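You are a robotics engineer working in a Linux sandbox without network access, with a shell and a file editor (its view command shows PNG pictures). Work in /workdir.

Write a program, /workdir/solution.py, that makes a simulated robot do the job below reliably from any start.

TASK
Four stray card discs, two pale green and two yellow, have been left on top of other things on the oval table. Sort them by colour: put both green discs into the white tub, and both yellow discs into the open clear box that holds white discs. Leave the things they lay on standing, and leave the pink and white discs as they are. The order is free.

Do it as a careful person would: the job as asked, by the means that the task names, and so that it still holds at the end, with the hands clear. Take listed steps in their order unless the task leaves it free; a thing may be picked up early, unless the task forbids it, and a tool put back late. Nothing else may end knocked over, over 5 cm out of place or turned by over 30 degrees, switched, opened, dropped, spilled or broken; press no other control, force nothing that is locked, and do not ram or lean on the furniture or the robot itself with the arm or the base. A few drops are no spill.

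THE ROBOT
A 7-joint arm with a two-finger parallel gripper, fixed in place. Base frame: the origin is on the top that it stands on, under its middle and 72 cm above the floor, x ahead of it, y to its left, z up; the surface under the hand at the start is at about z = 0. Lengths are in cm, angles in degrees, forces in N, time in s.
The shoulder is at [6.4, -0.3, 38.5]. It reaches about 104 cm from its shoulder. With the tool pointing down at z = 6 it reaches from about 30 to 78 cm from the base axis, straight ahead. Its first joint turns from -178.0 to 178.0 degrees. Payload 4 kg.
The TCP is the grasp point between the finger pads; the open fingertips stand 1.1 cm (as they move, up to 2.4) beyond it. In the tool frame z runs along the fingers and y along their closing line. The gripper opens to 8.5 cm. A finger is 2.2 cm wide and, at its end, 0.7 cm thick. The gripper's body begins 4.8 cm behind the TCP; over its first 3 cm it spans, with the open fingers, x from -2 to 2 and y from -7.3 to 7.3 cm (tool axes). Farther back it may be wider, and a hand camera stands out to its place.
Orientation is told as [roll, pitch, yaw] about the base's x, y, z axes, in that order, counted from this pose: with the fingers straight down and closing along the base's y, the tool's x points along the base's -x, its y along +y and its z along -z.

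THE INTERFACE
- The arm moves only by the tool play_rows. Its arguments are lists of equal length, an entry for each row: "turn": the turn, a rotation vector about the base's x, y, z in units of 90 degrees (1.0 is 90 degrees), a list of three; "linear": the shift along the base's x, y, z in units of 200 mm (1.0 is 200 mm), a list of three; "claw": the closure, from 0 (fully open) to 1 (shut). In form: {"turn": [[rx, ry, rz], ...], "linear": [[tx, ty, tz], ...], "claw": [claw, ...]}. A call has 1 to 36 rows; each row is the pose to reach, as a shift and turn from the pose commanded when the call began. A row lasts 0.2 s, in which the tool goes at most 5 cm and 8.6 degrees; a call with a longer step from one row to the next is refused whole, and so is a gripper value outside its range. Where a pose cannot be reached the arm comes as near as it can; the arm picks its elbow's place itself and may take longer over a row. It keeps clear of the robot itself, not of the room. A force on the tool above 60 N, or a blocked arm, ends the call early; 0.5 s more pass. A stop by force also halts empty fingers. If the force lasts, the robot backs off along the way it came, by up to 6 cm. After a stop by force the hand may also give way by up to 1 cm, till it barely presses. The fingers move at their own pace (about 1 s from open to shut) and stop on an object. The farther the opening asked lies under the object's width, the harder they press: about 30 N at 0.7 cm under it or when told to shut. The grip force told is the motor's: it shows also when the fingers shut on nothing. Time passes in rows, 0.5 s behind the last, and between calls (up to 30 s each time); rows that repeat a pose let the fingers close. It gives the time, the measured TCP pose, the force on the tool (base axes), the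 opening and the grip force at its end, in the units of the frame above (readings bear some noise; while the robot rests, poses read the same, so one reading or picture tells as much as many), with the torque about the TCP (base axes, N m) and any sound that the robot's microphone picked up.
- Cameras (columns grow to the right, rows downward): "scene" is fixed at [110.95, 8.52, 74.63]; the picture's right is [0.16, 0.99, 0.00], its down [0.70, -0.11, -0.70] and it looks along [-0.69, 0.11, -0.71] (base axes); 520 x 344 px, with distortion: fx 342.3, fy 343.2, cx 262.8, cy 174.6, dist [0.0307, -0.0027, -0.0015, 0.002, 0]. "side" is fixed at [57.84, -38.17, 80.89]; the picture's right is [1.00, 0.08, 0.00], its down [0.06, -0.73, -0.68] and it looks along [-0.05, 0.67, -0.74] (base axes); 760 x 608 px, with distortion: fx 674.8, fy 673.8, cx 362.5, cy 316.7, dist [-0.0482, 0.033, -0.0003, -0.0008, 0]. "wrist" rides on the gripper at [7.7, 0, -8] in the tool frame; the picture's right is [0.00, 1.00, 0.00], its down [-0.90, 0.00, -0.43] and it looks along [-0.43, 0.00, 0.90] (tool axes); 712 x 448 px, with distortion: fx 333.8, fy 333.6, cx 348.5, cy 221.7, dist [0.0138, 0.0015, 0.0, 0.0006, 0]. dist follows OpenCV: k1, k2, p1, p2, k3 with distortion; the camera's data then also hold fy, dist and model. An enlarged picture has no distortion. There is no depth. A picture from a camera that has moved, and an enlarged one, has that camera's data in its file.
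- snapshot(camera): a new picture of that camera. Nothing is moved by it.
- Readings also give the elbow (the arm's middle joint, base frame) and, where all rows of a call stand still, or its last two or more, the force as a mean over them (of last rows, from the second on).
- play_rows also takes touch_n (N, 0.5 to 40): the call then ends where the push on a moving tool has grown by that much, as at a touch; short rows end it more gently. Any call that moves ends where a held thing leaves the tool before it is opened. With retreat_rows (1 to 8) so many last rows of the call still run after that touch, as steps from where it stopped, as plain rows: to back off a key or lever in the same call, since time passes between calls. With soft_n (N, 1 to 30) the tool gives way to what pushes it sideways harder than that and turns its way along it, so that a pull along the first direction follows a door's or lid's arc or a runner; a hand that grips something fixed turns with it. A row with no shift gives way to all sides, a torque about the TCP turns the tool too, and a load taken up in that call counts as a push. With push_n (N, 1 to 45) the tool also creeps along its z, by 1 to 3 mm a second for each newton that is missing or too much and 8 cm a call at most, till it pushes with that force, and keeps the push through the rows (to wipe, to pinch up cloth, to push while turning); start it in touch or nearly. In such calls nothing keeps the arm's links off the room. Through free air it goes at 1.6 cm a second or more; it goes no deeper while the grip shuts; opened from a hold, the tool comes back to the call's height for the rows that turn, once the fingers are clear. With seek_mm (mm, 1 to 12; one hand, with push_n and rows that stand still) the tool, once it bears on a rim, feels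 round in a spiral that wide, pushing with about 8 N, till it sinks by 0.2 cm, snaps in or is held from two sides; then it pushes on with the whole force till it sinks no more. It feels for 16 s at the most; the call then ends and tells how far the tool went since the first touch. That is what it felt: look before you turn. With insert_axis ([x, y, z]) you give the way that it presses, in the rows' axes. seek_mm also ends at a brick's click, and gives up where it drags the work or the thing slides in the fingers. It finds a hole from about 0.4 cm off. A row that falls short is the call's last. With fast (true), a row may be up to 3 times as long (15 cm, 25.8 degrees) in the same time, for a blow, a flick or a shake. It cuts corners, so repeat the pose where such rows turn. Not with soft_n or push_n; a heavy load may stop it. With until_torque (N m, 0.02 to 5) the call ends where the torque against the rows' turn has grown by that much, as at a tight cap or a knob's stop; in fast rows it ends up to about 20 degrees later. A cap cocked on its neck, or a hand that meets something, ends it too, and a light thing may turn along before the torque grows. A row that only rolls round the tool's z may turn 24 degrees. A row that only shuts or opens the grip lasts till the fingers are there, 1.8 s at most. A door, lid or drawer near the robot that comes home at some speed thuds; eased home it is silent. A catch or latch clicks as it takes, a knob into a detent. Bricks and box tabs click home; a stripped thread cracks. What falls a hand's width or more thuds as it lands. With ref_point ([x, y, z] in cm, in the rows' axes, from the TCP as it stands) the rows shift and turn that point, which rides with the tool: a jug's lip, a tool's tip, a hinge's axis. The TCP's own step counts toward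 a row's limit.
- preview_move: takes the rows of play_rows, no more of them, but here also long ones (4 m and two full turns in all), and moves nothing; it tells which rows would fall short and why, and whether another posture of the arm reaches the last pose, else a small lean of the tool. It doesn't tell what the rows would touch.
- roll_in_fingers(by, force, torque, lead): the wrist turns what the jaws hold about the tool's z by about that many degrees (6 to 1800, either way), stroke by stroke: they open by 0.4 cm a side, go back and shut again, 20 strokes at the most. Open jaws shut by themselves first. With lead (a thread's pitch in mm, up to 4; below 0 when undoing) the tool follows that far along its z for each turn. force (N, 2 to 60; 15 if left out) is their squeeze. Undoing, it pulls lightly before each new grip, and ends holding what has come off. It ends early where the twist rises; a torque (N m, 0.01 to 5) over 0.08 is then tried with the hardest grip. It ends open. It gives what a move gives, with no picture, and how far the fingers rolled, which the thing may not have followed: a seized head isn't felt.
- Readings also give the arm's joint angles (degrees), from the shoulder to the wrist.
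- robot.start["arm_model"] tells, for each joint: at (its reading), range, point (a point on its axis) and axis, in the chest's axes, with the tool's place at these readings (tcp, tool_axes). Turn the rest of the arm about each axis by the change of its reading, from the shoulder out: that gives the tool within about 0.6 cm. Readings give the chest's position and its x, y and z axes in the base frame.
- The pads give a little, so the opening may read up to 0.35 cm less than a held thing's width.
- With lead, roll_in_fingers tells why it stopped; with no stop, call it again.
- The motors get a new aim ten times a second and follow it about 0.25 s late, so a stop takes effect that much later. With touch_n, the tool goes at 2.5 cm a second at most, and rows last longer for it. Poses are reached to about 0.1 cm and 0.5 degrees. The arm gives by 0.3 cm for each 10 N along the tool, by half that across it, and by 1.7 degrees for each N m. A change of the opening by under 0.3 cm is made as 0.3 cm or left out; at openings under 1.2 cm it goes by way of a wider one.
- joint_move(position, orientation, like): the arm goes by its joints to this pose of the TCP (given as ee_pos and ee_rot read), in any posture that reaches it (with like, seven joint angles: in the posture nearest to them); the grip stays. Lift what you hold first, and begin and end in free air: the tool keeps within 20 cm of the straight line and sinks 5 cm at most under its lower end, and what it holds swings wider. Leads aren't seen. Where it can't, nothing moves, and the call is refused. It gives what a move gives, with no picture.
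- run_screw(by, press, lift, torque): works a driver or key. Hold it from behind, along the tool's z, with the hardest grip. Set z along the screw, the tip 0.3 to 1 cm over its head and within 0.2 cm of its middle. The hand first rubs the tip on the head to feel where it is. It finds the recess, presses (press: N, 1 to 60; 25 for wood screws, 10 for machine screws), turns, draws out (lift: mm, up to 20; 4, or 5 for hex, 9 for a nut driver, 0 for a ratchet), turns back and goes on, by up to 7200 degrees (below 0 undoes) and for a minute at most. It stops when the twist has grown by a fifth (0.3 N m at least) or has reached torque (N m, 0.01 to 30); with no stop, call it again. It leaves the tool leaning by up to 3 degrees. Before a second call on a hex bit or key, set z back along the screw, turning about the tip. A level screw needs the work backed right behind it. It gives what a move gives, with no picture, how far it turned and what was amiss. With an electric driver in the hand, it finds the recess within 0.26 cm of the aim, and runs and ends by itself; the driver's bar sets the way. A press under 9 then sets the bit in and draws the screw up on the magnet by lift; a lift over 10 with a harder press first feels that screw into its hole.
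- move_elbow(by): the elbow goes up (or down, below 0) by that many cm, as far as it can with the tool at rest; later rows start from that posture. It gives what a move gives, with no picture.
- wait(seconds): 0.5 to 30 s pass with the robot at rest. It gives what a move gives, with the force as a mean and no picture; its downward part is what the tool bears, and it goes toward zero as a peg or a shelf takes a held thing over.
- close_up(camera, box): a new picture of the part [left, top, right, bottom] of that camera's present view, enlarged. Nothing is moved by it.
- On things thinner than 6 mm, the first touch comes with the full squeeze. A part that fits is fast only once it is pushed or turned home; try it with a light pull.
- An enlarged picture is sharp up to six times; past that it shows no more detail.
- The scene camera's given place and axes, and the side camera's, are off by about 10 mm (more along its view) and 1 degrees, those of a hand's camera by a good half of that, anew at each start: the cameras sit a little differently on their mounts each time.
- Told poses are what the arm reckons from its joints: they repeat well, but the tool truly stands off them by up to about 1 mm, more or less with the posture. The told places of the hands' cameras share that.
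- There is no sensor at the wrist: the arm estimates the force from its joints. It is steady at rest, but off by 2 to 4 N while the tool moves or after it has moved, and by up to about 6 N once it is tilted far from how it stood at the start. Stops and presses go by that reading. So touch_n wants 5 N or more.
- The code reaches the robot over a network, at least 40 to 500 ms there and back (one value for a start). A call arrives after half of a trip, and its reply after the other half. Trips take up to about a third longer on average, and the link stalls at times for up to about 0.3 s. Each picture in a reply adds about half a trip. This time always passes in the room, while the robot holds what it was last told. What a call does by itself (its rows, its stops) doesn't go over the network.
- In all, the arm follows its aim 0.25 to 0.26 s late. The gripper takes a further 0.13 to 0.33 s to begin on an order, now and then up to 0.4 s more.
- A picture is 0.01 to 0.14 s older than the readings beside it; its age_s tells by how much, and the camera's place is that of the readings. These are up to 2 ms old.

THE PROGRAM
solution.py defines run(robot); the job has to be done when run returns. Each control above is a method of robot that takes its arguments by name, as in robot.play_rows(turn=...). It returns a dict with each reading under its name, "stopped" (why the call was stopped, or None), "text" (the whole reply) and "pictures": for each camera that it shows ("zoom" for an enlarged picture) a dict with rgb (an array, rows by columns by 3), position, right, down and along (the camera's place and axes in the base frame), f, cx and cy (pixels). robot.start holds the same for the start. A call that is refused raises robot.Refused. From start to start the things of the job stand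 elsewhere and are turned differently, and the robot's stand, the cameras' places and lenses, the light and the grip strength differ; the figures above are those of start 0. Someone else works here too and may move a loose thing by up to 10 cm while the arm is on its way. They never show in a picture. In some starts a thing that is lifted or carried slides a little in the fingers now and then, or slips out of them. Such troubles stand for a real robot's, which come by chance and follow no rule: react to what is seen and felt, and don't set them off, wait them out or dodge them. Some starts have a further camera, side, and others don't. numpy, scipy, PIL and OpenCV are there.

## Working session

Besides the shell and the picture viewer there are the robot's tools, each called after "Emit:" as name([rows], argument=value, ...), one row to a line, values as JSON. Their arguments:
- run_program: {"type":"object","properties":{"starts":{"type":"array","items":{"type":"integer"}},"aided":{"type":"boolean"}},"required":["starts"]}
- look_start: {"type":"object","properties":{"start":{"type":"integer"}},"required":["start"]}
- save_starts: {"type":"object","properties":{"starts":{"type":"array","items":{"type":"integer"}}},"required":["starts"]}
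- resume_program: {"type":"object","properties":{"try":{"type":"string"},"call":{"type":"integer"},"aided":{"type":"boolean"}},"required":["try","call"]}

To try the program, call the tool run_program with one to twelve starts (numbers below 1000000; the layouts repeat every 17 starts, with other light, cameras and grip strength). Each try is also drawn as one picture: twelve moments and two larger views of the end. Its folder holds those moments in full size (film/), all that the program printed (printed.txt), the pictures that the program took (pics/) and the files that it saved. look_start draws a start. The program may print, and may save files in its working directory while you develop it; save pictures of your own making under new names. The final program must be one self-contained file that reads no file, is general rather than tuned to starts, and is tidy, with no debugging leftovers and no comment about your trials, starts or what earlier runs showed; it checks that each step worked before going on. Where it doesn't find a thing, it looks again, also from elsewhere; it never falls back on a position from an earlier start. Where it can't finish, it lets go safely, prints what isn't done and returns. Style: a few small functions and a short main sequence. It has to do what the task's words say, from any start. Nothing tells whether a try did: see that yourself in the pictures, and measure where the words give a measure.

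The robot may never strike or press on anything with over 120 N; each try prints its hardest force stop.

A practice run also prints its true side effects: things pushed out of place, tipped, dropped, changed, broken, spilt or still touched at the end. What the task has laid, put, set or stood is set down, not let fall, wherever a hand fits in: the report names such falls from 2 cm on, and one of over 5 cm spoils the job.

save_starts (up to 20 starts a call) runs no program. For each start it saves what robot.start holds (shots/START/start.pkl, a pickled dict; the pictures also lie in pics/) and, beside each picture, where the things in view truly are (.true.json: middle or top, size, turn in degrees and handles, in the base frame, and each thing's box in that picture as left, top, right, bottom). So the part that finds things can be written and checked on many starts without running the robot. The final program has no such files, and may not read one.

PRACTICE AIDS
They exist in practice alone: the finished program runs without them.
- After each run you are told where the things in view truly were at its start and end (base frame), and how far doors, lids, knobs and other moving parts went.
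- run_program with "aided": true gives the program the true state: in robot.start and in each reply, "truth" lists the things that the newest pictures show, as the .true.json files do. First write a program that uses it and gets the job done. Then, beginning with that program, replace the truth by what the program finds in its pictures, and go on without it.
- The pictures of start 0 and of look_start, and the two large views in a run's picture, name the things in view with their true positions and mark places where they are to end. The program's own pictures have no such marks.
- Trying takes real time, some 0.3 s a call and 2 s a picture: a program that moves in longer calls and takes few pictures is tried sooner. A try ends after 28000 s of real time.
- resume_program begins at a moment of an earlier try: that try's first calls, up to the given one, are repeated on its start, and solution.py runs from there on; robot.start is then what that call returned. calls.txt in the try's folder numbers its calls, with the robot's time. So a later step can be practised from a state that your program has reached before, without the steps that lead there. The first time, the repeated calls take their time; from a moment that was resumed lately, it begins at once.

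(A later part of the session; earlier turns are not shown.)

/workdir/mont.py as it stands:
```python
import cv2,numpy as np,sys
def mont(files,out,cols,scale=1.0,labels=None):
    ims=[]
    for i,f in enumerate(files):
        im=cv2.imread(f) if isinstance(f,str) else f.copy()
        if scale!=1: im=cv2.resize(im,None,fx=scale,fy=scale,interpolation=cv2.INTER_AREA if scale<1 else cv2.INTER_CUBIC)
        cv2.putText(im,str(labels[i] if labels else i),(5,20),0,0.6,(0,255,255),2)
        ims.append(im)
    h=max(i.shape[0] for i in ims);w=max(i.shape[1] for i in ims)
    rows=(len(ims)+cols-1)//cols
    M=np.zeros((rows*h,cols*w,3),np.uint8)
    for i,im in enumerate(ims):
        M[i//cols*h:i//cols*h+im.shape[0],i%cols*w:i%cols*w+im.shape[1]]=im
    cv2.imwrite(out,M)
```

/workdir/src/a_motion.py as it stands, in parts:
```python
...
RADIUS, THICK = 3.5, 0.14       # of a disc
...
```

View /workdir/start0/pics/000_side.png

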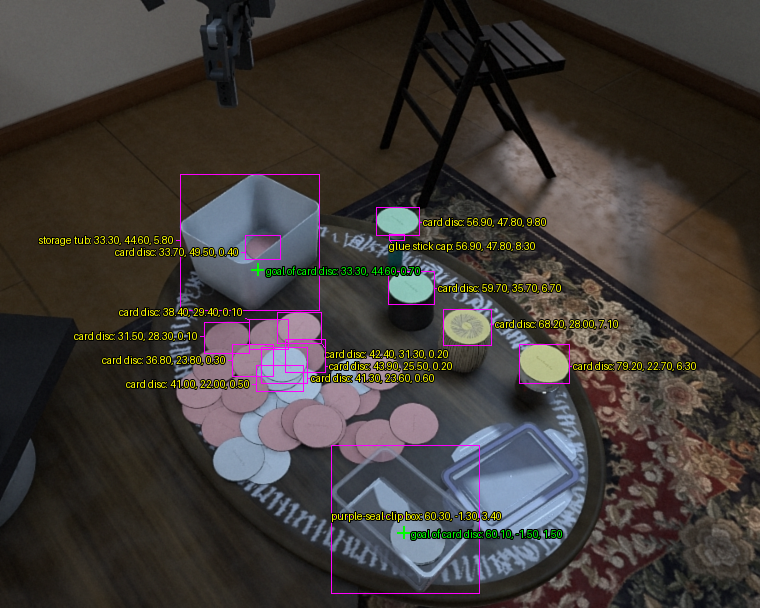

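```bash
cd /workdir && ls runs/008_start3/pics | head -30; ls runs/008_start3/pics | wc -l; cat runs/008_start3/pics/001*.json | head -40; python3 -c "
from mont import mont
import glob
f=sorted(glob.glob('runs/008_start3/pics/*wrist.png'))[:12]
mont(f,'m1.png',3,0.7,[x.split('/')[-1] for x in f])
"
```

```text
000_scene.json
000_scene.png
000_side.json
000_side.png
000_wrist.json
000_wrist.png
002_wrist.json
002_wrist.png
005_wrist.json
005_wrist.png
007_wrist.json
007_wrist.png
010_wrist.json
010_wrist.png
013_wrist.json
013_wrist.png
016_wrist.json
016_wrist.png
021_wrist.json
021_wrist.png
023_wrist.json
023_wrist.png
025_wrist.json
025_wrist.png
031_wrist.json
031_wrist.png
034_wrist.json
034_wrist.png
037_wrist.json
037_wrist.png
114cat: 'runs/008_start3/pics/001*.json': No such file or directory
```

View /workdir/m1.png

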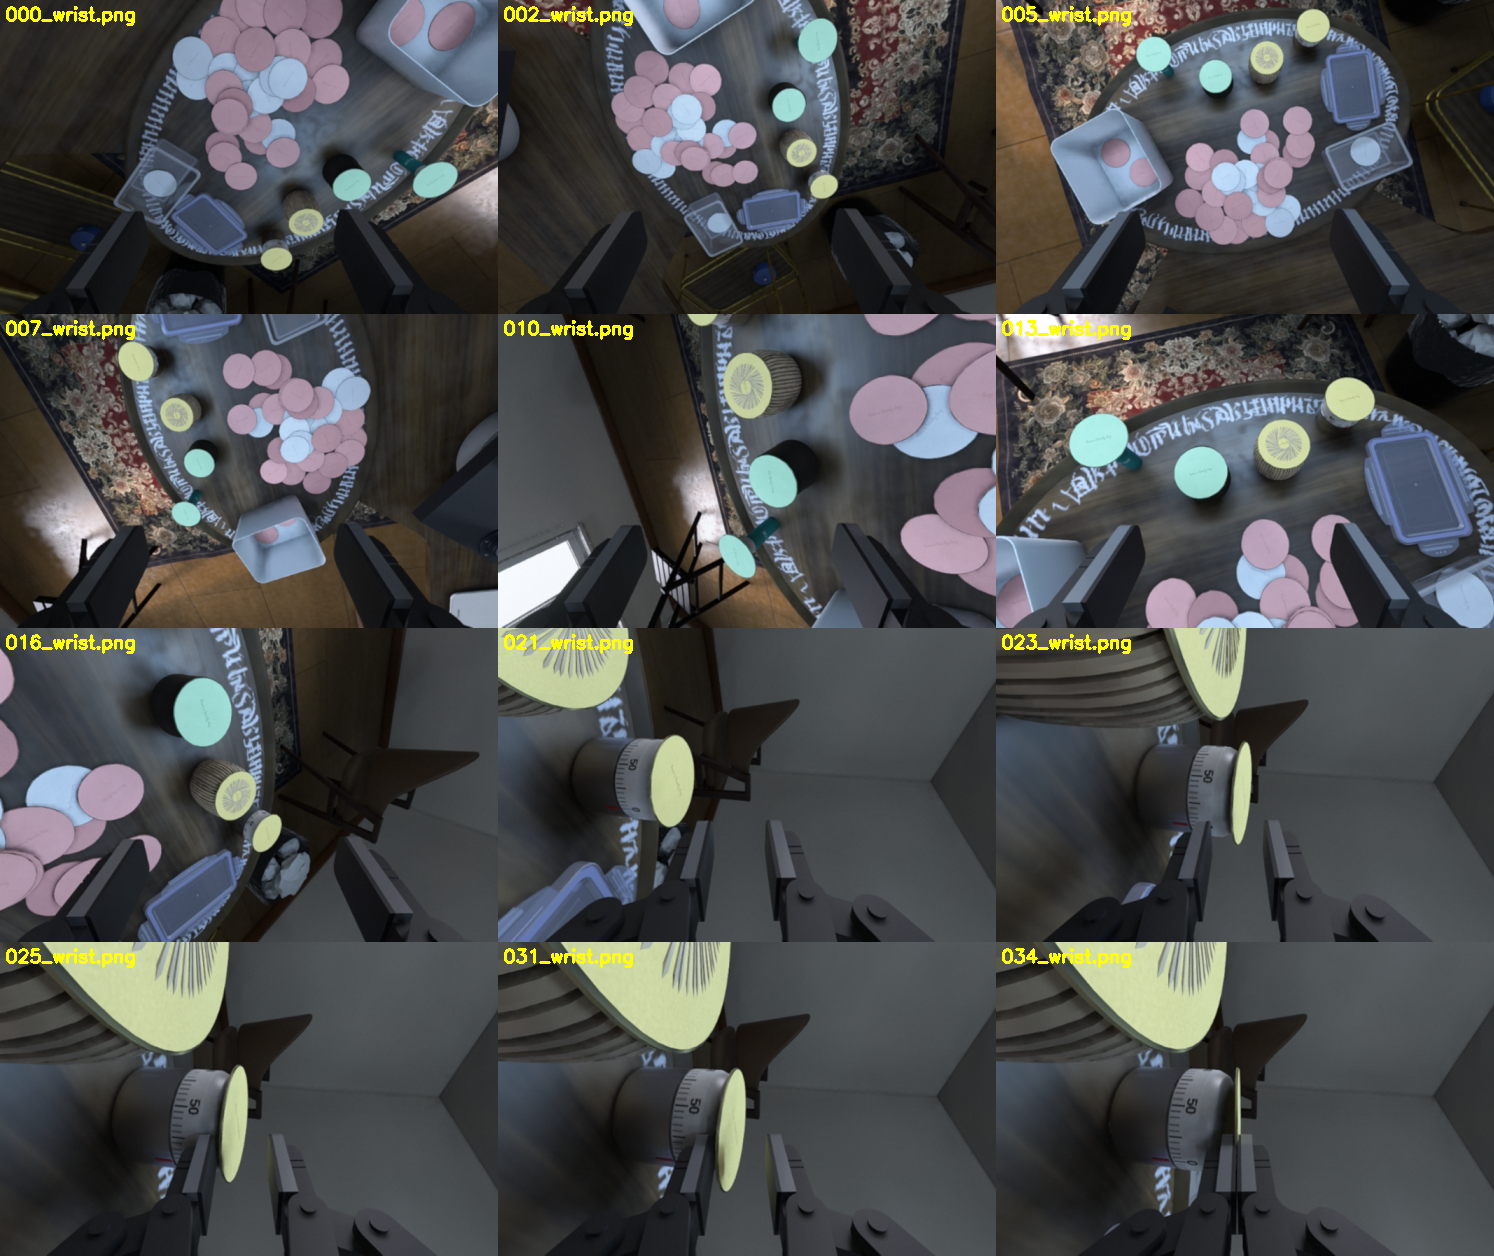

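```bash
cd /workdir && cat runs/008_start3/pics/005_wrist.json; ls runs/008_start3; python3 - <<'E'
import json,glob
t=json.load(open('shots/3/pics/000_scene.true.json')) if glob.glob('shots/3/pics/000_scene.true.json') else None
print(glob.glob('shots/3/*')+glob.glob('shots/3/pics/*'))
for s in range(17):
    seen={}
    for f in glob.glob(f'shots/{s}/pics/*.true.json'):
        t=json.load(open(f)); T=t if isinstance(t,list) else t.get('things')
        for x in T:
            if x['name'] in('storage tub','purple-seal clip box'): seen[x['name']]=(x['centre'],x.get('size'),x.get('yaw'),x.get('tilt'))
    print(s,seen)
E
```

```text
{"position": [47.55, 23.3, 57.54], "right": [0.4886, -0.8725, 0.0006], "down": [-0.8725, -0.4886, 0.0125], "along": [-0.0106, -0.0066, -0.9999], "f": 333.8, "cx": 348.5, "cy": 221.7, "fy": 333.6, "dist": [0.0138, 0.0015, 0.0, 0.0006, 0], "model": "radial", "age_s": 0.07}calls.txt
film
film.png
log.txt
pics
printed.txt
solution.py
['shots/3/start.pkl', 'shots/3/pics', 'shots/3/pics/000_wrist.true.json', 'shots/3/pics/000_scene.png', 'shots/3/pics/000_side.true.json', 'shots/3/pics/000_wrist.json', 'shots/3/pics/000_scene.json', 'shots/3/pics/000_scene.true.json', 'shots/3/pics/000_wrist.png', 'shots/3/pics/000_side.json', 'shots/3/pics/000_side.png']
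0 {'purple-seal clip box': ([60.3, -1.3, 3.4], [15.9, 10.4, 6.0], -39.0, 5), 'storage tub': ([33.3, 44.6, 5.8], [15.6, 18.7, 11.6], -32.0, 0)}
1 {'purple-seal clip box': ([53.2, -1.3, 3.4], [15.9, 10.4, 6.0], -39.0, 5), 'storage tub': ([26.3, 44.6, 5.8], [15.6, 18.7, 11.6], -32.0, 0)}
2 {'purple-seal clip box': ([56.7, -4.8, 3.4], [15.9, 10.4, 6.0], -39.0, 5), 'storage tub': ([29.8, 41.1, 5.8], [15.6, 18.7, 11.6], -32.0, 0)}
3 {'purple-seal clip box': ([60.3, -1.3, 3.4], [15.9, 10.4, 6.0], -39.0, 5), 'storage tub': ([33.3, 44.6, 5.8], [15.6, 18.7, 11.6], -32.0, 0)}
4 {'purple-seal clip box': ([53.2, -1.3, 3.4], [15.9, 10.4, 6.0], -39.0, 5), 'storage tub': ([26.2, 44.6, 5.8], [15.6, 18.7, 11.6], -32.0, 0)}
5 {'purple-seal clip box': ([56.7, -4.9, 3.4], [15.9, 10.4, 6.0], -39.0, 5), 'storage tub': ([29.8, 41.1, 5.8], [15.6, 18.7, 11.6], -32.0, 0)}
6 {'purple-seal clip box': ([60.3, -1.3, 3.4], [15.9, 10.4, 6.0], -39.0, 5), 'storage tub': ([33.3, 44.6, 5.8], [15.6, 18.7, 11.6], -32.0, 0)}
7 {'purple-seal clip box': ([53.2, -1.3, 3.4], [15.9, 10.4, 6.0], -39.0, 5), 'storage tub': ([26.3, 44.6, 5.8], [15.6, 18.7, 11.6], -32.0, 0)}
8 {'purple-seal clip box': ([56.7, -4.9, 3.4], [15.9, 10.4, 6.0], -39.0, 5), 'storage tub': ([29.8, 41.1, 5.8], [15.6, 18.7, 11.6], -32.0, 0)}
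9 {'purple-seal clip box': ([60.3, -1.3, 3.4], [15.9, 10.4, 6.0], -39.0, 5), 'storage tub': ([33.3, 44.6, 5.8], [15.6, 18.7, 11.6], -32.0, 0)}
10 {'purple-seal clip box': ([53.2, -1.3, 3.4], [15.9, 10.4, 6.0], -39.0, 5), 'storage tub': ([26.2, 44.6, 5.8], [15.6, 18.7, 11.6], -32.0, 0)}
11 {'purple-seal clip box': ([56.7, -4.8, 3.4], [15.9, 10.4, 6.0], -39.0, 5), 'storage tub': ([29.8, 41.1, 5.8], [15.6, 18.7, 11.6], -32.0, 0)}
12 {'purple-seal clip box': ([53.2, -1.3, 3.4], [15.9, 10.4, 6.0], -39.0, 5), 'storage tub': ([26.3, 44.6, 5.8], [15.6, 18.7, 11.6], -32.0, 0)}
13 {'purple-seal clip box': ([56.7, -4.9, 3.4], [15.9, 10.4, 6.0], -39.0, 5), 'storage tub': ([29.8, 41.1, 5.8], [15.6, 18.7, 11.6], -32.0, 0)}
14 {'purple-seal clip box': ([53.2, -1.3, 3.4], [15.9, 10.4, 6.0], -39.0, 5), 'storage tub': ([26.2, 44.6, 5.8], [15.6, 18.7, 11.6], -32.0, 0)}
15 {'purple-seal clip box': ([56.7, -4.9, 3.4], [15.9, 10.4, 6.0], -39.0, 5), 'storage tub': ([29.8, 41.1, 5.8], [15.6, 18.7, 11.6], -32.0, 0)}
16 {'purple-seal clip box': ([56.7, -4.9, 3.4], [15.9, 10.4, 6.0], -39.0, 5), 'storage tub': ([29.8, 41.1, 5.8], [15.6, 18.7, 11.6], -32.0, 0)}
```

```bash
cd /workdir && python3 - <<'E'
from mont import mont
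import glob,cv2
ims=[];lab=[]
for s in (0,2,4,5,6,7,9,10,11):
    f=sorted(glob.glob(f'runs/008_start{s}/pics/*wrist.png'))[2]
    ims.append(cv2.imread(f)[:400,40:660]);lab.append(s)
mont(ims,'m1.png',3,0.85,lab)
E
```

```text
(no output)
```

View /workdir/m1.png

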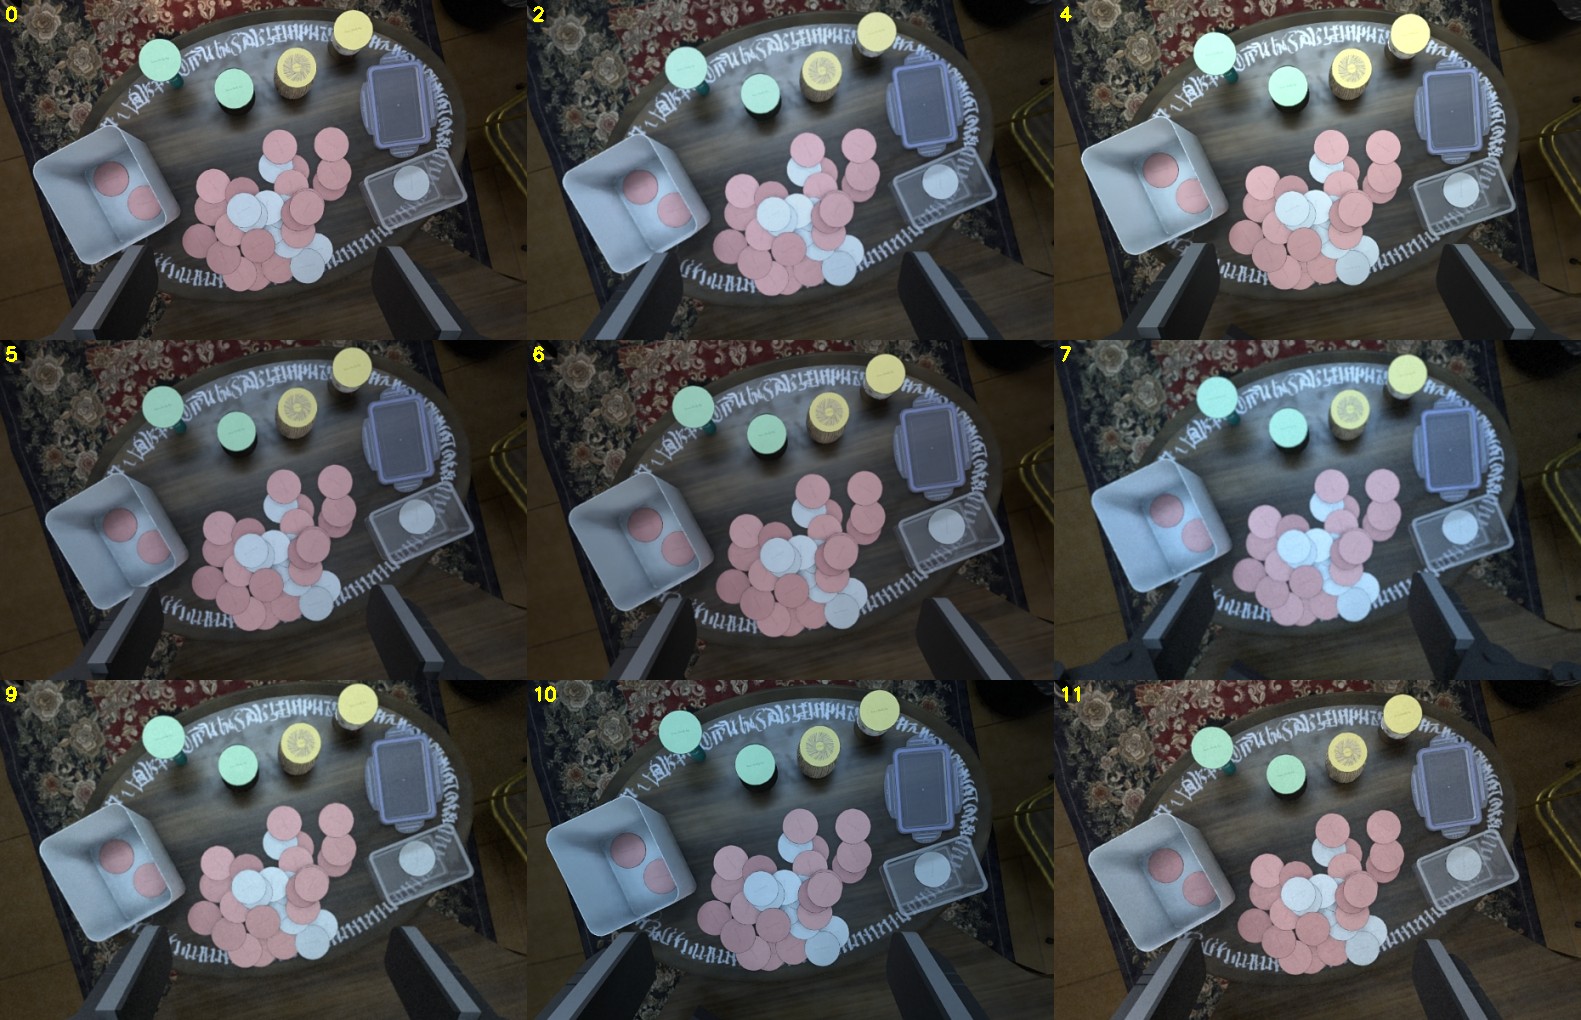

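```bash
cd /workdir && python3 - <<'E'
import json,glob
seen={}
for s in (0,3,6,9):
    for f in glob.glob(f'shots/{s}/pics/*.true.json'):
        t=json.load(open(f)); T=t if isinstance(t,list) else t.get('things')
        for x in T:
            if x['name']!='card disc': seen[x['name']]={k:v for k,v in x.items() if k not in('box','name')}
for k,v in seen.items(): print(k,v)
E
grep -h "PEEK in\|PEEK shut\|pinch plan" runs/008_start3/log.txt | cut -c1-120; grep -h "PEEK in\|PEEK shut" runs/008_start4/log.txt | cut -c1-120
```

```text
purple-seal clip box {'centre': [60.3, -1.3, 3.4], 'size': [15.9, 10.4, 6.0], 'yaw': -39.0, 'tilt': 5, 'foot_top_z': [-0.1, 6.9]}
storage tub {'centre': [33.3, 44.6, 5.8], 'size': [15.6, 18.7, 11.6], 'yaw': -32.0, 'tilt': 0, 'foot_top_z': [0.0, 11.6]}
glue stick cap {'centre': [56.9, 47.8, 8.3], 'size': [2.5, 2.5, 2.9], 'yaw': -45.0, 'tilt': 0, 'foot_top_z': [6.8, 9.7]}
flask cup {'centre': [60.1, 36.1, 3.3], 'size': [7.4, 7.2, 6.6], 'yaw': -45.0, 'tilt': 0, 'foot_top_z': [0.0, 6.6]}
pinch plan 27.227435086154085 90 2.0901768151014153 [  2.35  50.85 -17.83  86.88  13.84  -4.68  95.26] [ -1.13  82.65 -1
PEEK in [([79.2, 22.7, 6.3], 0)]
PEEK in2 [([78.5, 22.3, 6.3], 0)]
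PEEK shut [([78.7, 22.4, 6.7], 10)]
pinch plan 24.233566898303202 90 4.8212756803254715 [ 23.92  40.61  -0.17 106.41   0.17 -17.03  90.04] [ 24.26  81.74   
PEEK in [([68.3, 28.0, 7.1], 0)]
PEEK in2 [([67.6, 27.7, 7.1], 0)]
PEEK shut [([67.7, 27.8, 7.5], 11)]
pinch plan 43.61436164808125 90 5.0896810507550105 [ 17.    40.13 -15.36 112.35  13.8  -20.05  94.  ] [ 13.97  84.41  -8
PEEK in [([59.7, 35.7, 6.7], 0)]
PEEK in2 [([59.2, 35.2, 6.7], 0)]
PEEK shut [([59.3, 35.3, 7.2], 8)]
pinch plan 63.19959231881232 270 2.546620716453052 [ 10.92  47.09 -36.7   97.    26.    -1.77 -80.3 ] [  4.22  82.06 -26
PEEK in [([56.9, 47.8, 9.8], 0)]
PEEK in2 [([56.6, 47.1, 9.8], 0)]
PEEK shut [([56.7, 47.2, 10.2], 11)]
PEEK in [([72.1, 22.7, 6.3], 0)]
PEEK in2 [([71.5, 22.3, 6.3], 0)]
PEEK shut [([71.7, 22.4, 6.7], 11)]
PEEK in [([61.2, 28.0, 7.1], 0)]
PEEK in2 [([60.8, 27.8, 7.1], 0)]
PEEK shut [([60.9, 27.8, 7.4], 11)]
PEEK in [([52.8, 35.8, 6.7], 0)]
PEEK in2 [([52.3, 35.1, 6.7], 0)]
PEEK shut [([52.4, 35.2, 7.2], 9)]
PEEK in [([49.8, 47.7, 9.8], 0)]
PEEK in2 [([50.3, 48.7, 9.8], 0)]
PEEK shut [([50.3, 48.7, 9.8], 0)]
```

```bash
cd /workdir && python3 - <<'E'
from mont import mont
import glob,cv2
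f=sorted(glob.glob('runs/008_start3/pics/*wrist.png'))
# per disc: stage1, stage2, in, in2, shut, up, over, stand, open, low, out
ims=[];lab=[]
for d in range(4):
    for k in (1,2,3,4):
        x=f[7+11*d+k]; ims.append(cv2.imread(x)[110:400,200:460]); lab.append(x[-13:-10])
mont(ims,'m1.png',4,1.3,lab)
E
```

```text
(no output)
```

View /workdir/m1.png

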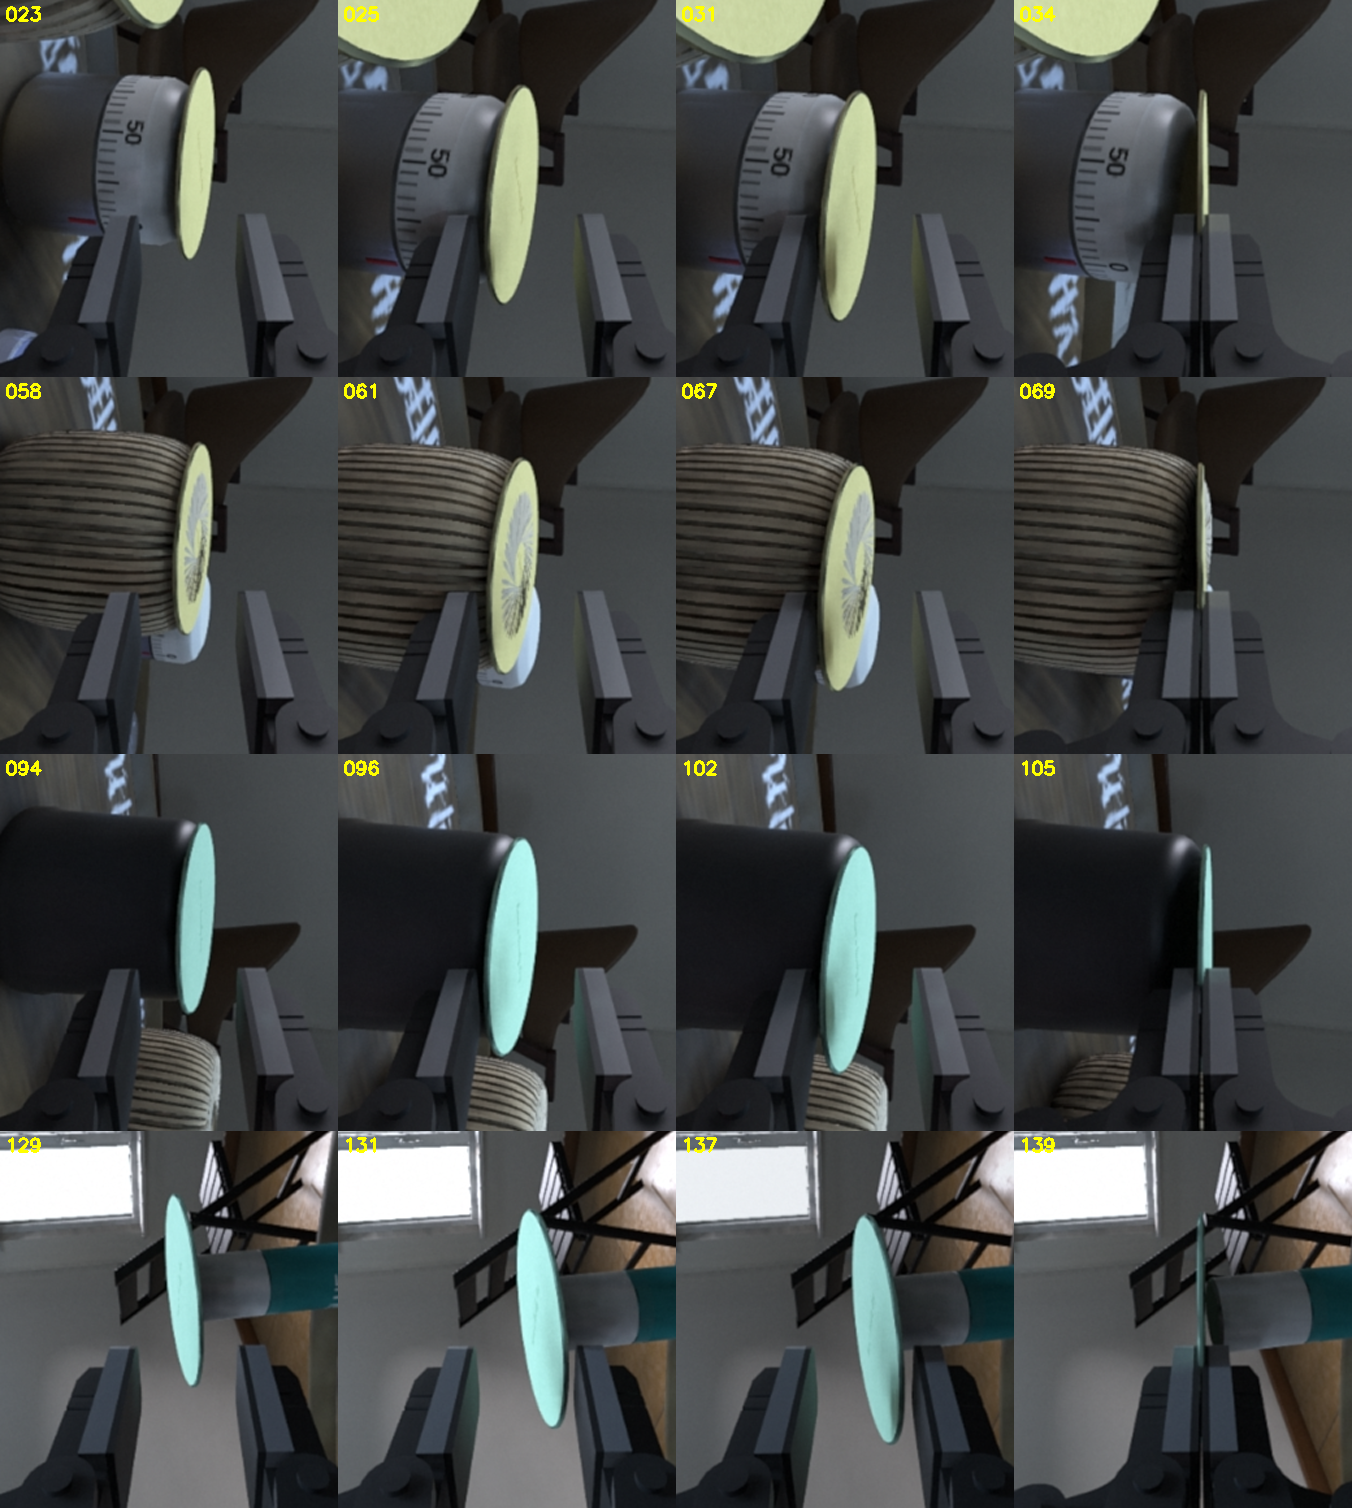

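```bash
cd /workdir && cat > src/v_see.py <<'E'
# ---------------------------------------------------------------- seeing

class View:
    """A picture, its camera's told pose, and the outlines of the green and yellow patches in it."""

    def __init__(self, picture):
        self.rgb = picture["rgb"].astype(np.float32)
        self.told = np.array(picture["position"]), np.array([picture[k] for k in ("right", "down", "along")]).T
        self.focal, self.dist = picture["f"], np.array(picture.get("dist", np.zeros(5)), float)
        self.lens = np.array([[self.focal, 0, picture["cx"]], [0, picture.get("fy", self.focal), picture["cy"]], [0, 0, 1]])
        self.mount = np.zeros(6)
        self.outlines = {colour: list(self.patches(colour)) for colour in ("green", "yellow")}

    def pose(self, mount=None):
        """The camera's place and axes, put right by the shift and turn of its mount."""
        mount = self.mount if mount is None else mount
        return self.told[0] + self.told[1] @ mount[:3], self.told[1] @ Rotation.from_rotvec(mount[3:]).as_matrix()

    def pixels(self, points):
        place, axes = self.pose()
        local = (points - place) @ axes
        flat = local[..., :2] / np.maximum(local[..., 2:], 1e-3)
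        spread = np.minimum(np.sum(flat ** 2, axis=-1, keepdims=True), 4)
        return flat * (1 + self.dist[0] * spread + self.dist[1] * spread ** 2) * self.lens.diagonal()[:2] + self.lens[:2, 2]

    def patches(self, colour):
        """For each patch of the colour, the rays (camera axes) through its outline."""
        red, green, blue = cv2.GaussianBlur(self.rgb, (0, 0), 0.7).transpose(2, 0, 1)
        if colour == "green":
            tint = green - red
            fits = (tint > 0.12 * green) & (tint < 0.45 * green) & (green > 0.97 * blue)
        else:
            tint = green - blue
            fits = (tint > 0.12 * green) & (tint < 0.5 * green) & (np.abs(red - green) < 0.13 * green)
        labels, _ = ndimage.label(fits & (green > 90))
        for index, box in enumerate(ndimage.find_objects(labels), 1):
            box = tuple(slice(max(s.start - 5, 0), s.stop + 5) for s in box)
            patch = labels[box] == index
            if patch.sum() < 40:
                continue
            near = tint[box] * ndimage.binary_dilation(patch, iterations=4)
            fine = cv2.resize(near, None, fx=4, fy=4, interpolation=cv2.INTER_LINEAR) > np.median(tint[box][patch]) / 2
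            contour = max(cv2.findContours(fine.astype(np.uint8), cv2.RETR_EXTERNAL, cv2.CHAIN_APPROX_NONE)[0], key=len)
            points = (contour[np.linspace(0, len(contour) - 1, 60).astype(int), 0] - 1.5) / 4 + [box[1].start, box[0].start]
            points = points[np.all((points > 2) & (points < np.array(red.shape[::-1]) - 3), axis=1)]
            if len(points) > 20:
                rays = cv2.undistortPoints(points[:, None], self.lens, self.dist)[:, 0]
                yield np.c_[rays, np.ones(len(rays))]


def normal_of(slope):
    return np.r_[slope, 1] / np.linalg.norm(np.r_[slope, 1])


def misses(view, rays, shape, mount=None):
    """How many pixels the rays pass outside a disc; shape holds the middle of its top face and its slope."""
    place, axes = view.pose(mount)
    normal, gaps = normal_of(shape[3:]) @ axes, []
    for depth in (0, THICK):
        middle = (shape[:3] - place) @ axes - normal * depth
        height, mixed = middle @ normal, np.outer(normal, middle)
        cone = height ** 2 * np.eye(3) - height * (mixed + mixed.T) + (middle @ middle - RADIUS ** 2) * np.outer(normal, normal)
        slope = rays @ cone
        gaps.append(np.sum(slope * rays, axis=1) / (2 * np.linalg.norm(slope[:, :2], axis=1) + 1e-9))
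    return np.minimum(*gaps) * view.focal


def fit_disc(sights, shape, stiffness=20):
    """The disc that fits outlines from several views, and the share of their points that lie on it."""
    def errors(x):
        return np.concatenate([misses(view, rays, x) for view, rays in sights])

    for scale in (3, 0.5):
        shape = least_squares(lambda x: np.r_[errors(x), stiffness * x[3:]], shape, loss="cauchy", f_scale=scale).x
    return shape, np.mean(np.abs(errors(shape)) < 1.2)


def lone_discs(view, colour):
    """The patches of one picture that are whole discs, each with the place that its size tells."""
    place, axes = view.pose()
    for rays in view.outlines[colour]:
        middle = rays.mean(axis=0) / np.linalg.norm(rays.mean(axis=0))
        reach = np.max(np.linalg.norm(np.cross(rays / np.linalg.norm(rays, axis=1)[:, None], middle), axis=1))
        shape, share = fit_disc([(view, rays)], np.r_[place + axes @ middle * RADIUS / reach, 0, 0], 10)
        if share > 0.8:
            yield shape, rays
E
cat > tv1.py <<'E'
import glob, json, cv2, time, sys
exec(open('src/a_motion.py').read()); exec(open('src/v_see.py').read())
np.set_printoptions(precision=2, suppress=True, linewidth=170)
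def load(f):
    d=json.load(open(f[:-4]+'.json')); d['rgb']=cv2.imread(f)[...,::-1]; return d
SH={0:(0,0),1:(-7.05,0),2:(-3.5,-3.55)}
LAY={s:0 for s in (0,3,6,9)}|{s:1 for s in (1,4,7,10,12,14)}|{s:2 for s in (2,5,8,11,13,15,16)}
def true_discs(s): return np.array([[56.9,47.8,9.86],[59.7,35.7,6.76],[68.2,28,7.16],[79.2,22.7,6.36]])+[*SH[LAY[s]],0]
if __name__=='__main__':
  for s in (0,4,7):
    T=true_discs(s)
    for f in sorted(glob.glob(f'runs/008_start{s}/pics/*wrist.png'))[:7]+sorted(glob.glob(f'runs/008_start{s}/pics/000_s*.png')):
        t=time.time(); v=View(load(f)); out=[]
        for c in ('green','yellow'):
            for sh,r in lone_discs(v,c):
                i=np.argmin(np.linalg.norm(T-sh[:3],axis=1)); out.append(f"{c[0]}{i}:{np.linalg.norm(sh[:3]-T[i]):.1f}")
        print(s,f[-13:],{c:len(o) for c,o in v.outlines.items()},' '.join(out),'%.2fs'%(time.time()-t))
E
python3 tv1.py
```

```text
0 000_wrist.png {'green': 2, 'yellow': 4} g0:0.7 g1:0.4 y0:61.0 y2:1.2 y3:0.7 0.10s
0 002_wrist.png {'green': 2, 'yellow': 5} g0:0.5 g1:0.4 y2:1.0 y3:0.8 0.85s
0 005_wrist.png {'green': 2, 'yellow': 3} g0:0.7 g1:0.7 y3:1.0 y2:0.7 y0:88.1 0.09s
0 007_wrist.png {'green': 2, 'yellow': 6} g1:0.6 g0:0.8 y3:102.6 y3:1.3 y2:0.9 0.84s
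0 011_wrist.png {'green': 2, 'yellow': 4} g1:0.2 g0:0.4 y3:1.9 y2:0.6 y0:52.5 0.81s
0 014_wrist.png {'green': 2, 'yellow': 7} g0:0.4 g1:0.4 y0:173.6 y0:112.1 y3:0.6 y2:0.4 0.91s
0 017_wrist.png {'green': 1, 'yellow': 4} g1:0.3 y0:91.1 y3:97.1 y2:0.2 y3:0.2 0.10s
0 000_scene.png {'green': 2, 'yellow': 10} g0:2.4 g1:1.9 y1:84.7 y1:115.5 y1:75.1 y1:103.1 y2:5.1 y3:2.0 y0:130.0 y0:156.4 0.77s
0 /000_side.png {'green': 2, 'yellow': 4} g0:2.6 g1:1.7 y2:0.7 y3:2.5 0.15s
4 000_wrist.png {'green': 3, 'yellow': 34} g1:0.4 y0:176.8 y0:86.7 y0:150.2 y0:127.0 y0:157.6 y0:129.9 y0:144.4 y0:272.0 y0:137.0 y0:129.3 y0:128.7 y0:117.3 y3:32.2 y2:2.4 y3:0.4 6.07s
4 002_wrist.png {'green': 2, 'yellow': 25} g1:2.1 y0:157.3 y0:136.8 y0:200.3 y3:175.4 y3:84.4 y3:181.0 y2:1.8 y3:93.2 y3:0.6 5.16s
4 005_wrist.png {'green': 2, 'yellow': 17} g0:1.5 g1:1.7 y0:169.7 y0:60.7 y0:100.9 y0:265.3 y3:0.9 y0:222.1 y2:1.2 y0:154.0 y0:159.7 1.58s
4 008_wrist.png {'green': 2, 'yellow': 27} g1:1.1 g0:0.6 y3:100.1 y3:167.0 y3:73.6 y3:0.9 y3:85.9 y3:219.1 y3:177.1 y2:1.6 y3:92.0 y0:106.6 4.87s
4 011_wrist.png {'green': 2, 'yellow': 11} g1:0.6 g0:0.4 y3:33.6 y2:0.9 y3:120.8 y3:97.3 y0:107.3 y0:83.9 1.98s
4 014_wrist.png {'green': 3, 'yellow': 33} g0:0.7 g1:0.8 y3:94.1 y3:152.2 y0:123.1 y3:96.6 y3:0.8 y0:276.1 y2:0.8 y0:61.5 5.84s
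4 017_wrist.png {'green': 1, 'yellow': 9} g1:1.1 y3:118.2 y2:0.9 y3:56.1 y3:0.5 3.22s
4 000_scene.png {'green': 2, 'yellow': 6} g1:0.6 y0:78.5 y2:3.8 y3:2.1 y3:83.0 y3:132.3 y3:74.5 0.26s
4 /000_side.png {'green': 2, 'yellow': 44} g0:1.6 g1:0.9 y0:102.2 y2:2.3 y0:178.7 y0:189.7 y3:1.2 y0:158.6 y0:228.5 y0:244.9 y3:68.2 y0:403.3 y1:212.6 y0:195.5 8.26s
7 000_wrist.png {'green': 3, 'yellow': 13} g0:0.9 g1:0.6 y2:1.6 y3:1.9 2.40s
7 002_wrist.png {'green': 4, 'yellow': 7} g0:1.3 g1:0.7 y2:1.1 y3:104.9 y3:1.5 1.04s
7 005_wrist.png {'green': 5, 'yellow': 4} g0:0.5 g1:1.3 y3:2.0 y2:1.9 1.84s
7 008_wrist.png {'green': 6, 'yellow': 13} g1:0.7 g0:1.1 y3:167.2 y3:2.8 y2:1.6 y3:114.8 y3:135.5 y0:116.9 2.41s
7 011_wrist.png {'green': 5, 'yellow': 4} g1:0.9 g0:1.2 y3:0.3 y2:1.3 y3:99.3 y0:78.6 1.71s
7 014_wrist.png {'green': 4, 'yellow': 14} g0:1.0 g1:0.9 y0:18.0 y3:127.8 y3:1.3 y2:1.4 y3:103.4 2.44s
7 017_wrist.png {'green': 3, 'yellow': 6} g1:0.9 y2:1.4 y3:101.3 y3:1.3 1.56s
7 000_scene.png {'green': 2, 'yellow': 2} g0:3.6 g1:2.9 y2:3.6 y3:2.3 0.04s
7 /000_side.png {'green': 2, 'yellow': 5} g0:1.3 g1:0.7 y2:1.0 y3:1.7 y0:233.6 y0:269.2 1.07s
```

```bash
cd /workdir && cat > tv2.py <<'E'
from tv1 import *
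rows={k:[] for k in ('green','yellow','white','pink')}
for s in range(17):
    T=true_discs(s); sh=np.array([*SH[LAY[s]],0])
    fs=sorted(glob.glob(f'runs/008_start{s}/pics/*wrist.png'))[1:4]+sorted(glob.glob(f'shots/{s}/pics/000_*.png'))
    for f in fs:
        v=View(load(f))
        for k,P in (('green',T[0]),('green',T[1]),('yellow',T[3]),('white',np.array([41.3,23.6,.6])+sh),('pink',np.array([53,13.6,.1])+sh)):
            u=v.pixels(P).round().astype(int)
            if 3<u[0]<v.rgb.shape[1]-3 and 3<u[1]<v.rgb.shape[0]-3:
                c=np.median(v.rgb[u[1]-1:u[1]+2,u[0]-1:u[0]+2].reshape(-1,3),axis=0)
                if c[1]>90: rows[k].append([s,'wrist' in f,*c])
for k,r in rows.items():
    r=np.array(r,float)
    for w in (1,0):
        a=r[r[:,1]==w]; R,G,B=a[:,2:].T
        q=lambda x: np.percentile(x,[0,3,50,97,100])
        print(k,'wrist' if w else 'fixed',len(a),'G',q(G).round(),'(G-R)/G',q((G-R)/G),'(G-B)/G',q((G-B)/G))
E
python3 tv2.py
```

```text
green wrist 102 G [168. 187. 218. 255. 255.] (G-R)/G [0.16 0.21 0.27 0.33 0.34] (G-B)/G [-0.    0.    0.08  0.11  0.12]
green fixed 65 G [177. 185. 228. 255. 255.] (G-R)/G [0.07 0.1  0.27 0.31 0.35] (G-B)/G [-0.06  0.    0.06  0.09  0.1 ]
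yellow wrist 51 G [169. 180. 211. 255. 255.] (G-R)/G [-0.    0.    0.02  0.11  0.11] (G-B)/G [0.21 0.21 0.28 0.31 0.33]
yellow fixed 34 G [119. 152. 221. 255. 255.] (G-R)/G [-0.01 -0.    0.04  0.1   0.12] (G-B)/G [0.11 0.11 0.26 0.29 0.3 ]
white wrist 50 G [170. 175. 206. 252. 255.] (G-R)/G [0.09 0.09 0.11 0.2  0.2 ] (G-B)/G [-0.17 -0.16 -0.11 -0.01  0.  ]
white fixed 34 G [122. 142. 214. 253. 255.] (G-R)/G [-0.22 -0.19  0.12  0.18  0.22] (G-B)/G [-0.15 -0.15 -0.1  -0.    0.  ]
pink wrist 43 G [ 95.  98. 127. 155. 158.] (G-R)/G [-0.29 -0.29 -0.23 -0.11 -0.07] (G-B)/G [-0.19 -0.16 -0.1  -0.04 -0.03]
pink fixed 30 G [108. 112. 144. 168. 185.] (G-R)/G [-0.29 -0.28 -0.21 -0.11 -0.1 ] (G-B)/G [-0.13 -0.13 -0.1  -0.05 -0.05]
```

```bash
cd /workdir && cat >> tv2.py <<'E'
for k in ('white','green'):
    r=np.array(rows[k],float); R,G,B=r[:,2:].T; e=(2*G-R-B)/G
    o=np.argsort(-e if k=='white' else e)[:14]
    print(k,[(int(r[i,0]),'w' if r[i,1] else 'f',r[i,2:].astype(int).tolist(),round(e[i],2)) for i in o])
E
python3 tv2.py | tail -2 | sed 's/np.float64//g'
```

```text
white [(4, 'w', [229, 255, 255], (0.1)), (15, 'w', [222, 251, 255], (0.1)), (4, 'w', [225, 252, 255], (0.1)), (9, 'f', [177, 226, 255], (0.09)), (9, 'w', [208, 241, 255], (0.08)), (4, 'w', [224, 249, 255], (0.08)), (2, 'f', [237, 255, 254], (0.07)), (16, 'f', [201, 235, 254], (0.06)), (0, 'f', [181, 212, 230], (0.06)), (9, 'f', [183, 215, 234], (0.06)), (7, 'w', [177, 218, 247], (0.06)), (7, 'w', [181, 224, 255], (0.05)), (8, 'f', [197, 232, 255], (0.05)), (9, 'w', [202, 234, 254], (0.05))]
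green [(7, 'f', [165, 177, 187], (0.01)), (2, 'f', [237, 255, 255], (0.07)), (2, 'f', [228, 253, 253], (0.1)), (2, 'f', [226, 255, 254], (0.12)), (2, 'f', [224, 255, 254], (0.13)), (4, 'w', [214, 255, 254], (0.16)), (4, 'w', [213, 255, 251], (0.18)), (3, 'f', [201, 254, 251], (0.22)), (1, 'f', [145, 189, 187], (0.24)), (4, 'f', [201, 247, 232], (0.25)), (4, 'w', [204, 255, 243], (0.25)), (3, 'f', [195, 252, 246], (0.25)), (15, 'w', [196, 255, 250], (0.25)), (3, 'f', [196, 253, 246], (0.25))]
```

```bash
cd /workdir && python3 - <<'E'
s=open('src/v_see.py').read()
a=s.index('        if colour == "green":'); b=s.index('        labels, _ =')
s=s[:a]+'''        if colour == "green":
            tint = 2 * green - red - blue
            fits = (tint > 0.13 * green) & (green - red > 0.12 * green) & (green - red > 1.5 * (green - blue))
        else:
            tint = green - blue
            fits = (tint > 0.14 * green) & (red < 1.06 * green) & (green - red < 0.6 * tint)
'''+s[b:]
a=s.index('def lone_discs')
s=s[:a]+'''def lone_discs(view, colour):
    """The patches of one picture that are whole discs on the table, each with the place that its size tells."""
    place, axes = view.pose()
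    for rays in view.outlines[colour]:
        units = rays / np.linalg.norm(rays, axis=1)[:, None]
        span = np.linalg.norm(units[:, None] - units, axis=2).max()
        middle = place + axes @ units.mean(axis=0) * 2 * RADIUS / span
        if -10 < middle[2] < 25:
            shape, share = fit_disc([(view, rays)], np.r_[middle, 0, 0], 10)
            if share > 0.8 and -5 < shape[2] < 20:
                yield shape, rays
'''
open('src/v_see.py','w').write(s)
E
cat > tv3.py <<'E'
from tv1 import *
def tracks(views):
    out=[]
    for c in ('green','yellow'):
        G=[]
        for v in views:
            for sh,r in lone_discs(v,c):
                g=next((g for g in G if np.linalg.norm(g[0]-sh[:3])<4),None)
                if g is None: G.append([sh[:3],[(v,r)]])
                else: g[1].append((v,r))
        out+=[(c,np.r_[g[0],0,0],g[1]) for g in G if len(g[1])>1]
    return out
def bundle(tr,bias=True):
    def res(x):
        m=x[:6]; S=x[7:].reshape(-1,5)
        return np.concatenate([misses(v,r,S[i],m)-x[6]*bias for i,t in enumerate(tr) for v,r in t[2]]+[m/[1,1,1,.02,.02,.02]*.5,S[:,3:].ravel()*20,[x[6]]])
    x=np.r_[np.zeros(7),np.concatenate([t[1] for t in tr])]
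    for sc in (3,.4): x=least_squares(res,x,loss='soft_l1' if sc>1 else 'cauchy',f_scale=sc,x_scale='jac').x
    return x,np.median(np.abs(res(x)))
if __name__=='__main__':
  for s in (0,2,3,4,5,6,7,8,9,10,11,12):
    T=true_discs(s); fs=sorted(glob.glob(f'runs/008_start{s}/pics/*wrist.png'))
    t=time.time(); V=[View(load(f)) for f in fs[1:7]]; tr=tracks(V); x,rms=bundle(tr)
    S=x[7:].reshape(-1,5); e=[S[np.argmin(np.linalg.norm(S[:,:3]-p,axis=1))]-np.r_[p,0,0] for p in T]
    print(s,[len(t[2]) for t in tr],'mount',x[:3],np.degrees(x[3:6]),'b%.2f rms%.2f'%(x[6],rms),'%.1fs'%(time.time()-t)); 
    near=[]
    for d in range(4 if s not in (4,8,10,12) else 1):
        p=T[3-d]; c='yellow' if d<2 else 'green'; sh=S[np.argmin(np.linalg.norm(S[:,:3]-p,axis=1))]
        sights=[]
        for k in (0,1):
            v=View(load(fs[7+11*d+k])); v.mount=x[:6]
            r=min(v.outlines[c],key=lambda r:np.median(np.abs(misses(v,r,sh)))); sights.append((v,r))
        f,share=fit_disc(sights,sh); near.append(np.r_[f[:3]-p,share])
    print('   far',*[a[:3] for a in e]); print('   near',*near)
E
python3 tv3.py
```

```text
0 [5, 6, 6, 5] mount [-0.2  -0.04  0.32] [-0.5   0.43 -0.27] b-0.22 rms0.17 1.1s
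   far [ 0.04 -0.04  0.06] [ 0.08  0.02 -0.01] [ 0.06 -0.13  0.01] [ 0.07 -0.13  0.08]
   near [-0.03 -0.04  0.06  0.92] [ 0.06 -0.01  0.04  0.93] [-0.01 -0.02  0.08  0.94] [ 0.11 -0.25  0.13  0.89]
2 [3, 6, 6, 5] mount [-0.1  -0.06  0.28] [0.14 0.31 0.12] b-0.05 rms0.18 0.9s
   far [-0.07 -0.    0.06] [-0.04  0.04 -0.03] [-0.02 -0.1  -0.03] [ 0.04 -0.11  0.01]
   near [-0.1  -0.07 -0.03  0.95] [-0.13 -0.06 -0.01  0.89] [-0.11 -0.    0.02  0.97] [-0.04 -0.21  0.07  1.  ]
3 [5, 6, 6, 5] mount [ 0.16 -0.05  0.81] [0.52 0.   0.63] b-0.17 rms0.18 1.0s
   far [0.08 0.09 0.06] [0.13 0.12 0.01] [ 0.15 -0.03  0.03] [ 0.16 -0.02  0.14]
   near [-0.02  0.05  0.16  0.91] [0.11 0.08 0.09 0.95] [-0.18 -0.08  0.21  0.88] [ 0.15 -0.16  0.18  0.9 ]
4 [4, 6, 6, 5] mount [-0.51  0.13  0.44] [-0.39  0.31 -0.48] b0.36 rms0.27 16.3s
   far [-1.07 -0.98  2.79] [ 0.03  0.05 -0.04] [ 0.08 -0.08 -0.03] [ 0.14 -0.05  0.08]
   near [-0.12 -0.01  0.15  0.96]
5 [5, 6, 6, 5] mount [ 0.05 -0.13 -0.31] [-0.48 -0.43  0.51] b-0.14 rms0.16 1.0s
   far [-0.05 -0.05  0.1 ] [-0.01  0.    0.01] [-0.02 -0.14  0.03] [ 0.01 -0.13  0.1 ]
   near [-0.09 -0.13  0.09  0.96] [-0.03 -0.09  0.09  0.93] [-0.15 -0.1   0.14  0.93] [-0.01 -0.24  0.13  0.92]
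6 [5, 6, 6, 5] mount [-0.57 -0.2   0.52] [ 0.22 -0.28  0.13] b-0.15 rms0.17 1.0s
   far [ 0.   -0.1   0.06] [ 0.04 -0.07  0.  ] [ 0.03 -0.23  0.02] [ 0.1  -0.23  0.03]
   near [-0.03 -0.21  0.05  0.95] [ 0.   -0.17  0.03  0.97] [ 0.   -0.12  0.06  0.96] [ 0.05 -0.33  0.11  0.87]
7 [5, 6, 6, 5] mount [ 0.39  0.28 -0.84] [-0.57 -0.55  0.02] b-0.08 rms0.20 1.6s
   far [-0.04  0.06  0.12] [0.04 0.14 0.01] [ 0.08  0.05 -0.03] [0.14 0.09 0.07]
   near [0.03 0.05 0.13 1.  ] [0.02 0.03 0.14 0.76] [-0.01  0.09  0.17  0.98] [0.04 0.05 0.14 1.  ]
8 [5, 6, 6, 5] mount [-0.11 -0.21  0.23] [-0.03 -0.02  0.11] b-0.09 rms0.19 1.1s
   far [0.03 0.09 0.14] [0.04 0.16 0.  ] [ 0.   -0.02  0.01] [ 0.05 -0.04  0.03]
   near [-0.11 -0.04  0.13  0.91]
9 [4, 6, 6, 5] mount [-0.61 -0.18  0.29] [-1.24 -0.08 -0.09] b0.03 rms0.19 1.1s
   far [-0.06 -0.01  0.13] [-0.01  0.05  0.02] [-0.03 -0.11  0.02] [ 0.03 -0.11  0.08]
   near [-0.12 -0.11  0.12  0.93] [-0.05 -0.03  0.08  1.  ] [-0.09 -0.04  0.14  0.96] [ 0.01 -0.16  0.14  0.99]
10 [5, 6, 6, 5] mount [ 0.71 -0.02  1.13] [-0.43  0.01  0.25] b-0.38 rms0.16 1.0s
   far [-0.12  0.1   0.25] [-0.08  0.2   0.1 ] [-0.07  0.05  0.02] [-0.04  0.02  0.04]
   near [-0.16  0.04  0.13  0.87]
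11 [4, 6, 6, 5] mount [ 0.14 -0.59 -0.07] [-0.32  0.7  -0.45] b-0.14 rms0.20 1.1s
   far [-0.04 -0.03  0.07] [0.02 0.05 0.03] [-0.03 -0.09  0.07] [-0.01 -0.08  0.13]
   near [-0.16 -0.05  0.13  0.89] [-0.03 -0.01  0.09  0.99] [-0.03  0.04  0.1   0.94] [-0.02 -0.03  0.04  0.97]
12 [5, 6, 6, 5] mount [0.52 0.11 0.82] [-0.82  0.14  0.32] b-0.32 rms0.17 1.0s
   far [-0.06 -0.06  0.06] [ 0.01  0.03 -0.01] [-0.  -0.1 -0. ] [ 0.02 -0.08  0.05]
   near [-0.13 -0.12  0.07  0.88]
```

```bash
cd /workdir && cat > tv4.py <<'E'
from tv1 import *
from mont import mont
def draw(f,P,half=45,z=4):
    v=View(load(f)); u=v.pixels(P).astype(int); x0,y0=max(u[0]-half,0),max(u[1]-half,0)
    im=cv2.resize(cv2.imread(f)[y0:y0+2*half,x0:x0+2*half],None,fx=z,fy=z,interpolation=cv2.INTER_CUBIC)
    for c,o in v.outlines.items():
        for r in o:
            for p in v.pixels(v.pose()[0]+r@v.pose()[1].T): cv2.circle(im,(int((p[0]-x0+.5)*z),int((p[1]-y0+.5)*z)),1,(0,0,255) if c=='green' else (255,0,0),-1)
    return im
if __name__=='__main__':
    s=4; fs=sorted(glob.glob(f'runs/008_start{s}/pics/*wrist.png')); T=true_discs(s)
    mont([draw(f,T[k],55,3) for k in (0,2) for f in fs[1:6]],'m1.png',5)
E
python3 tv4.py
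```

```text
(no output)
```

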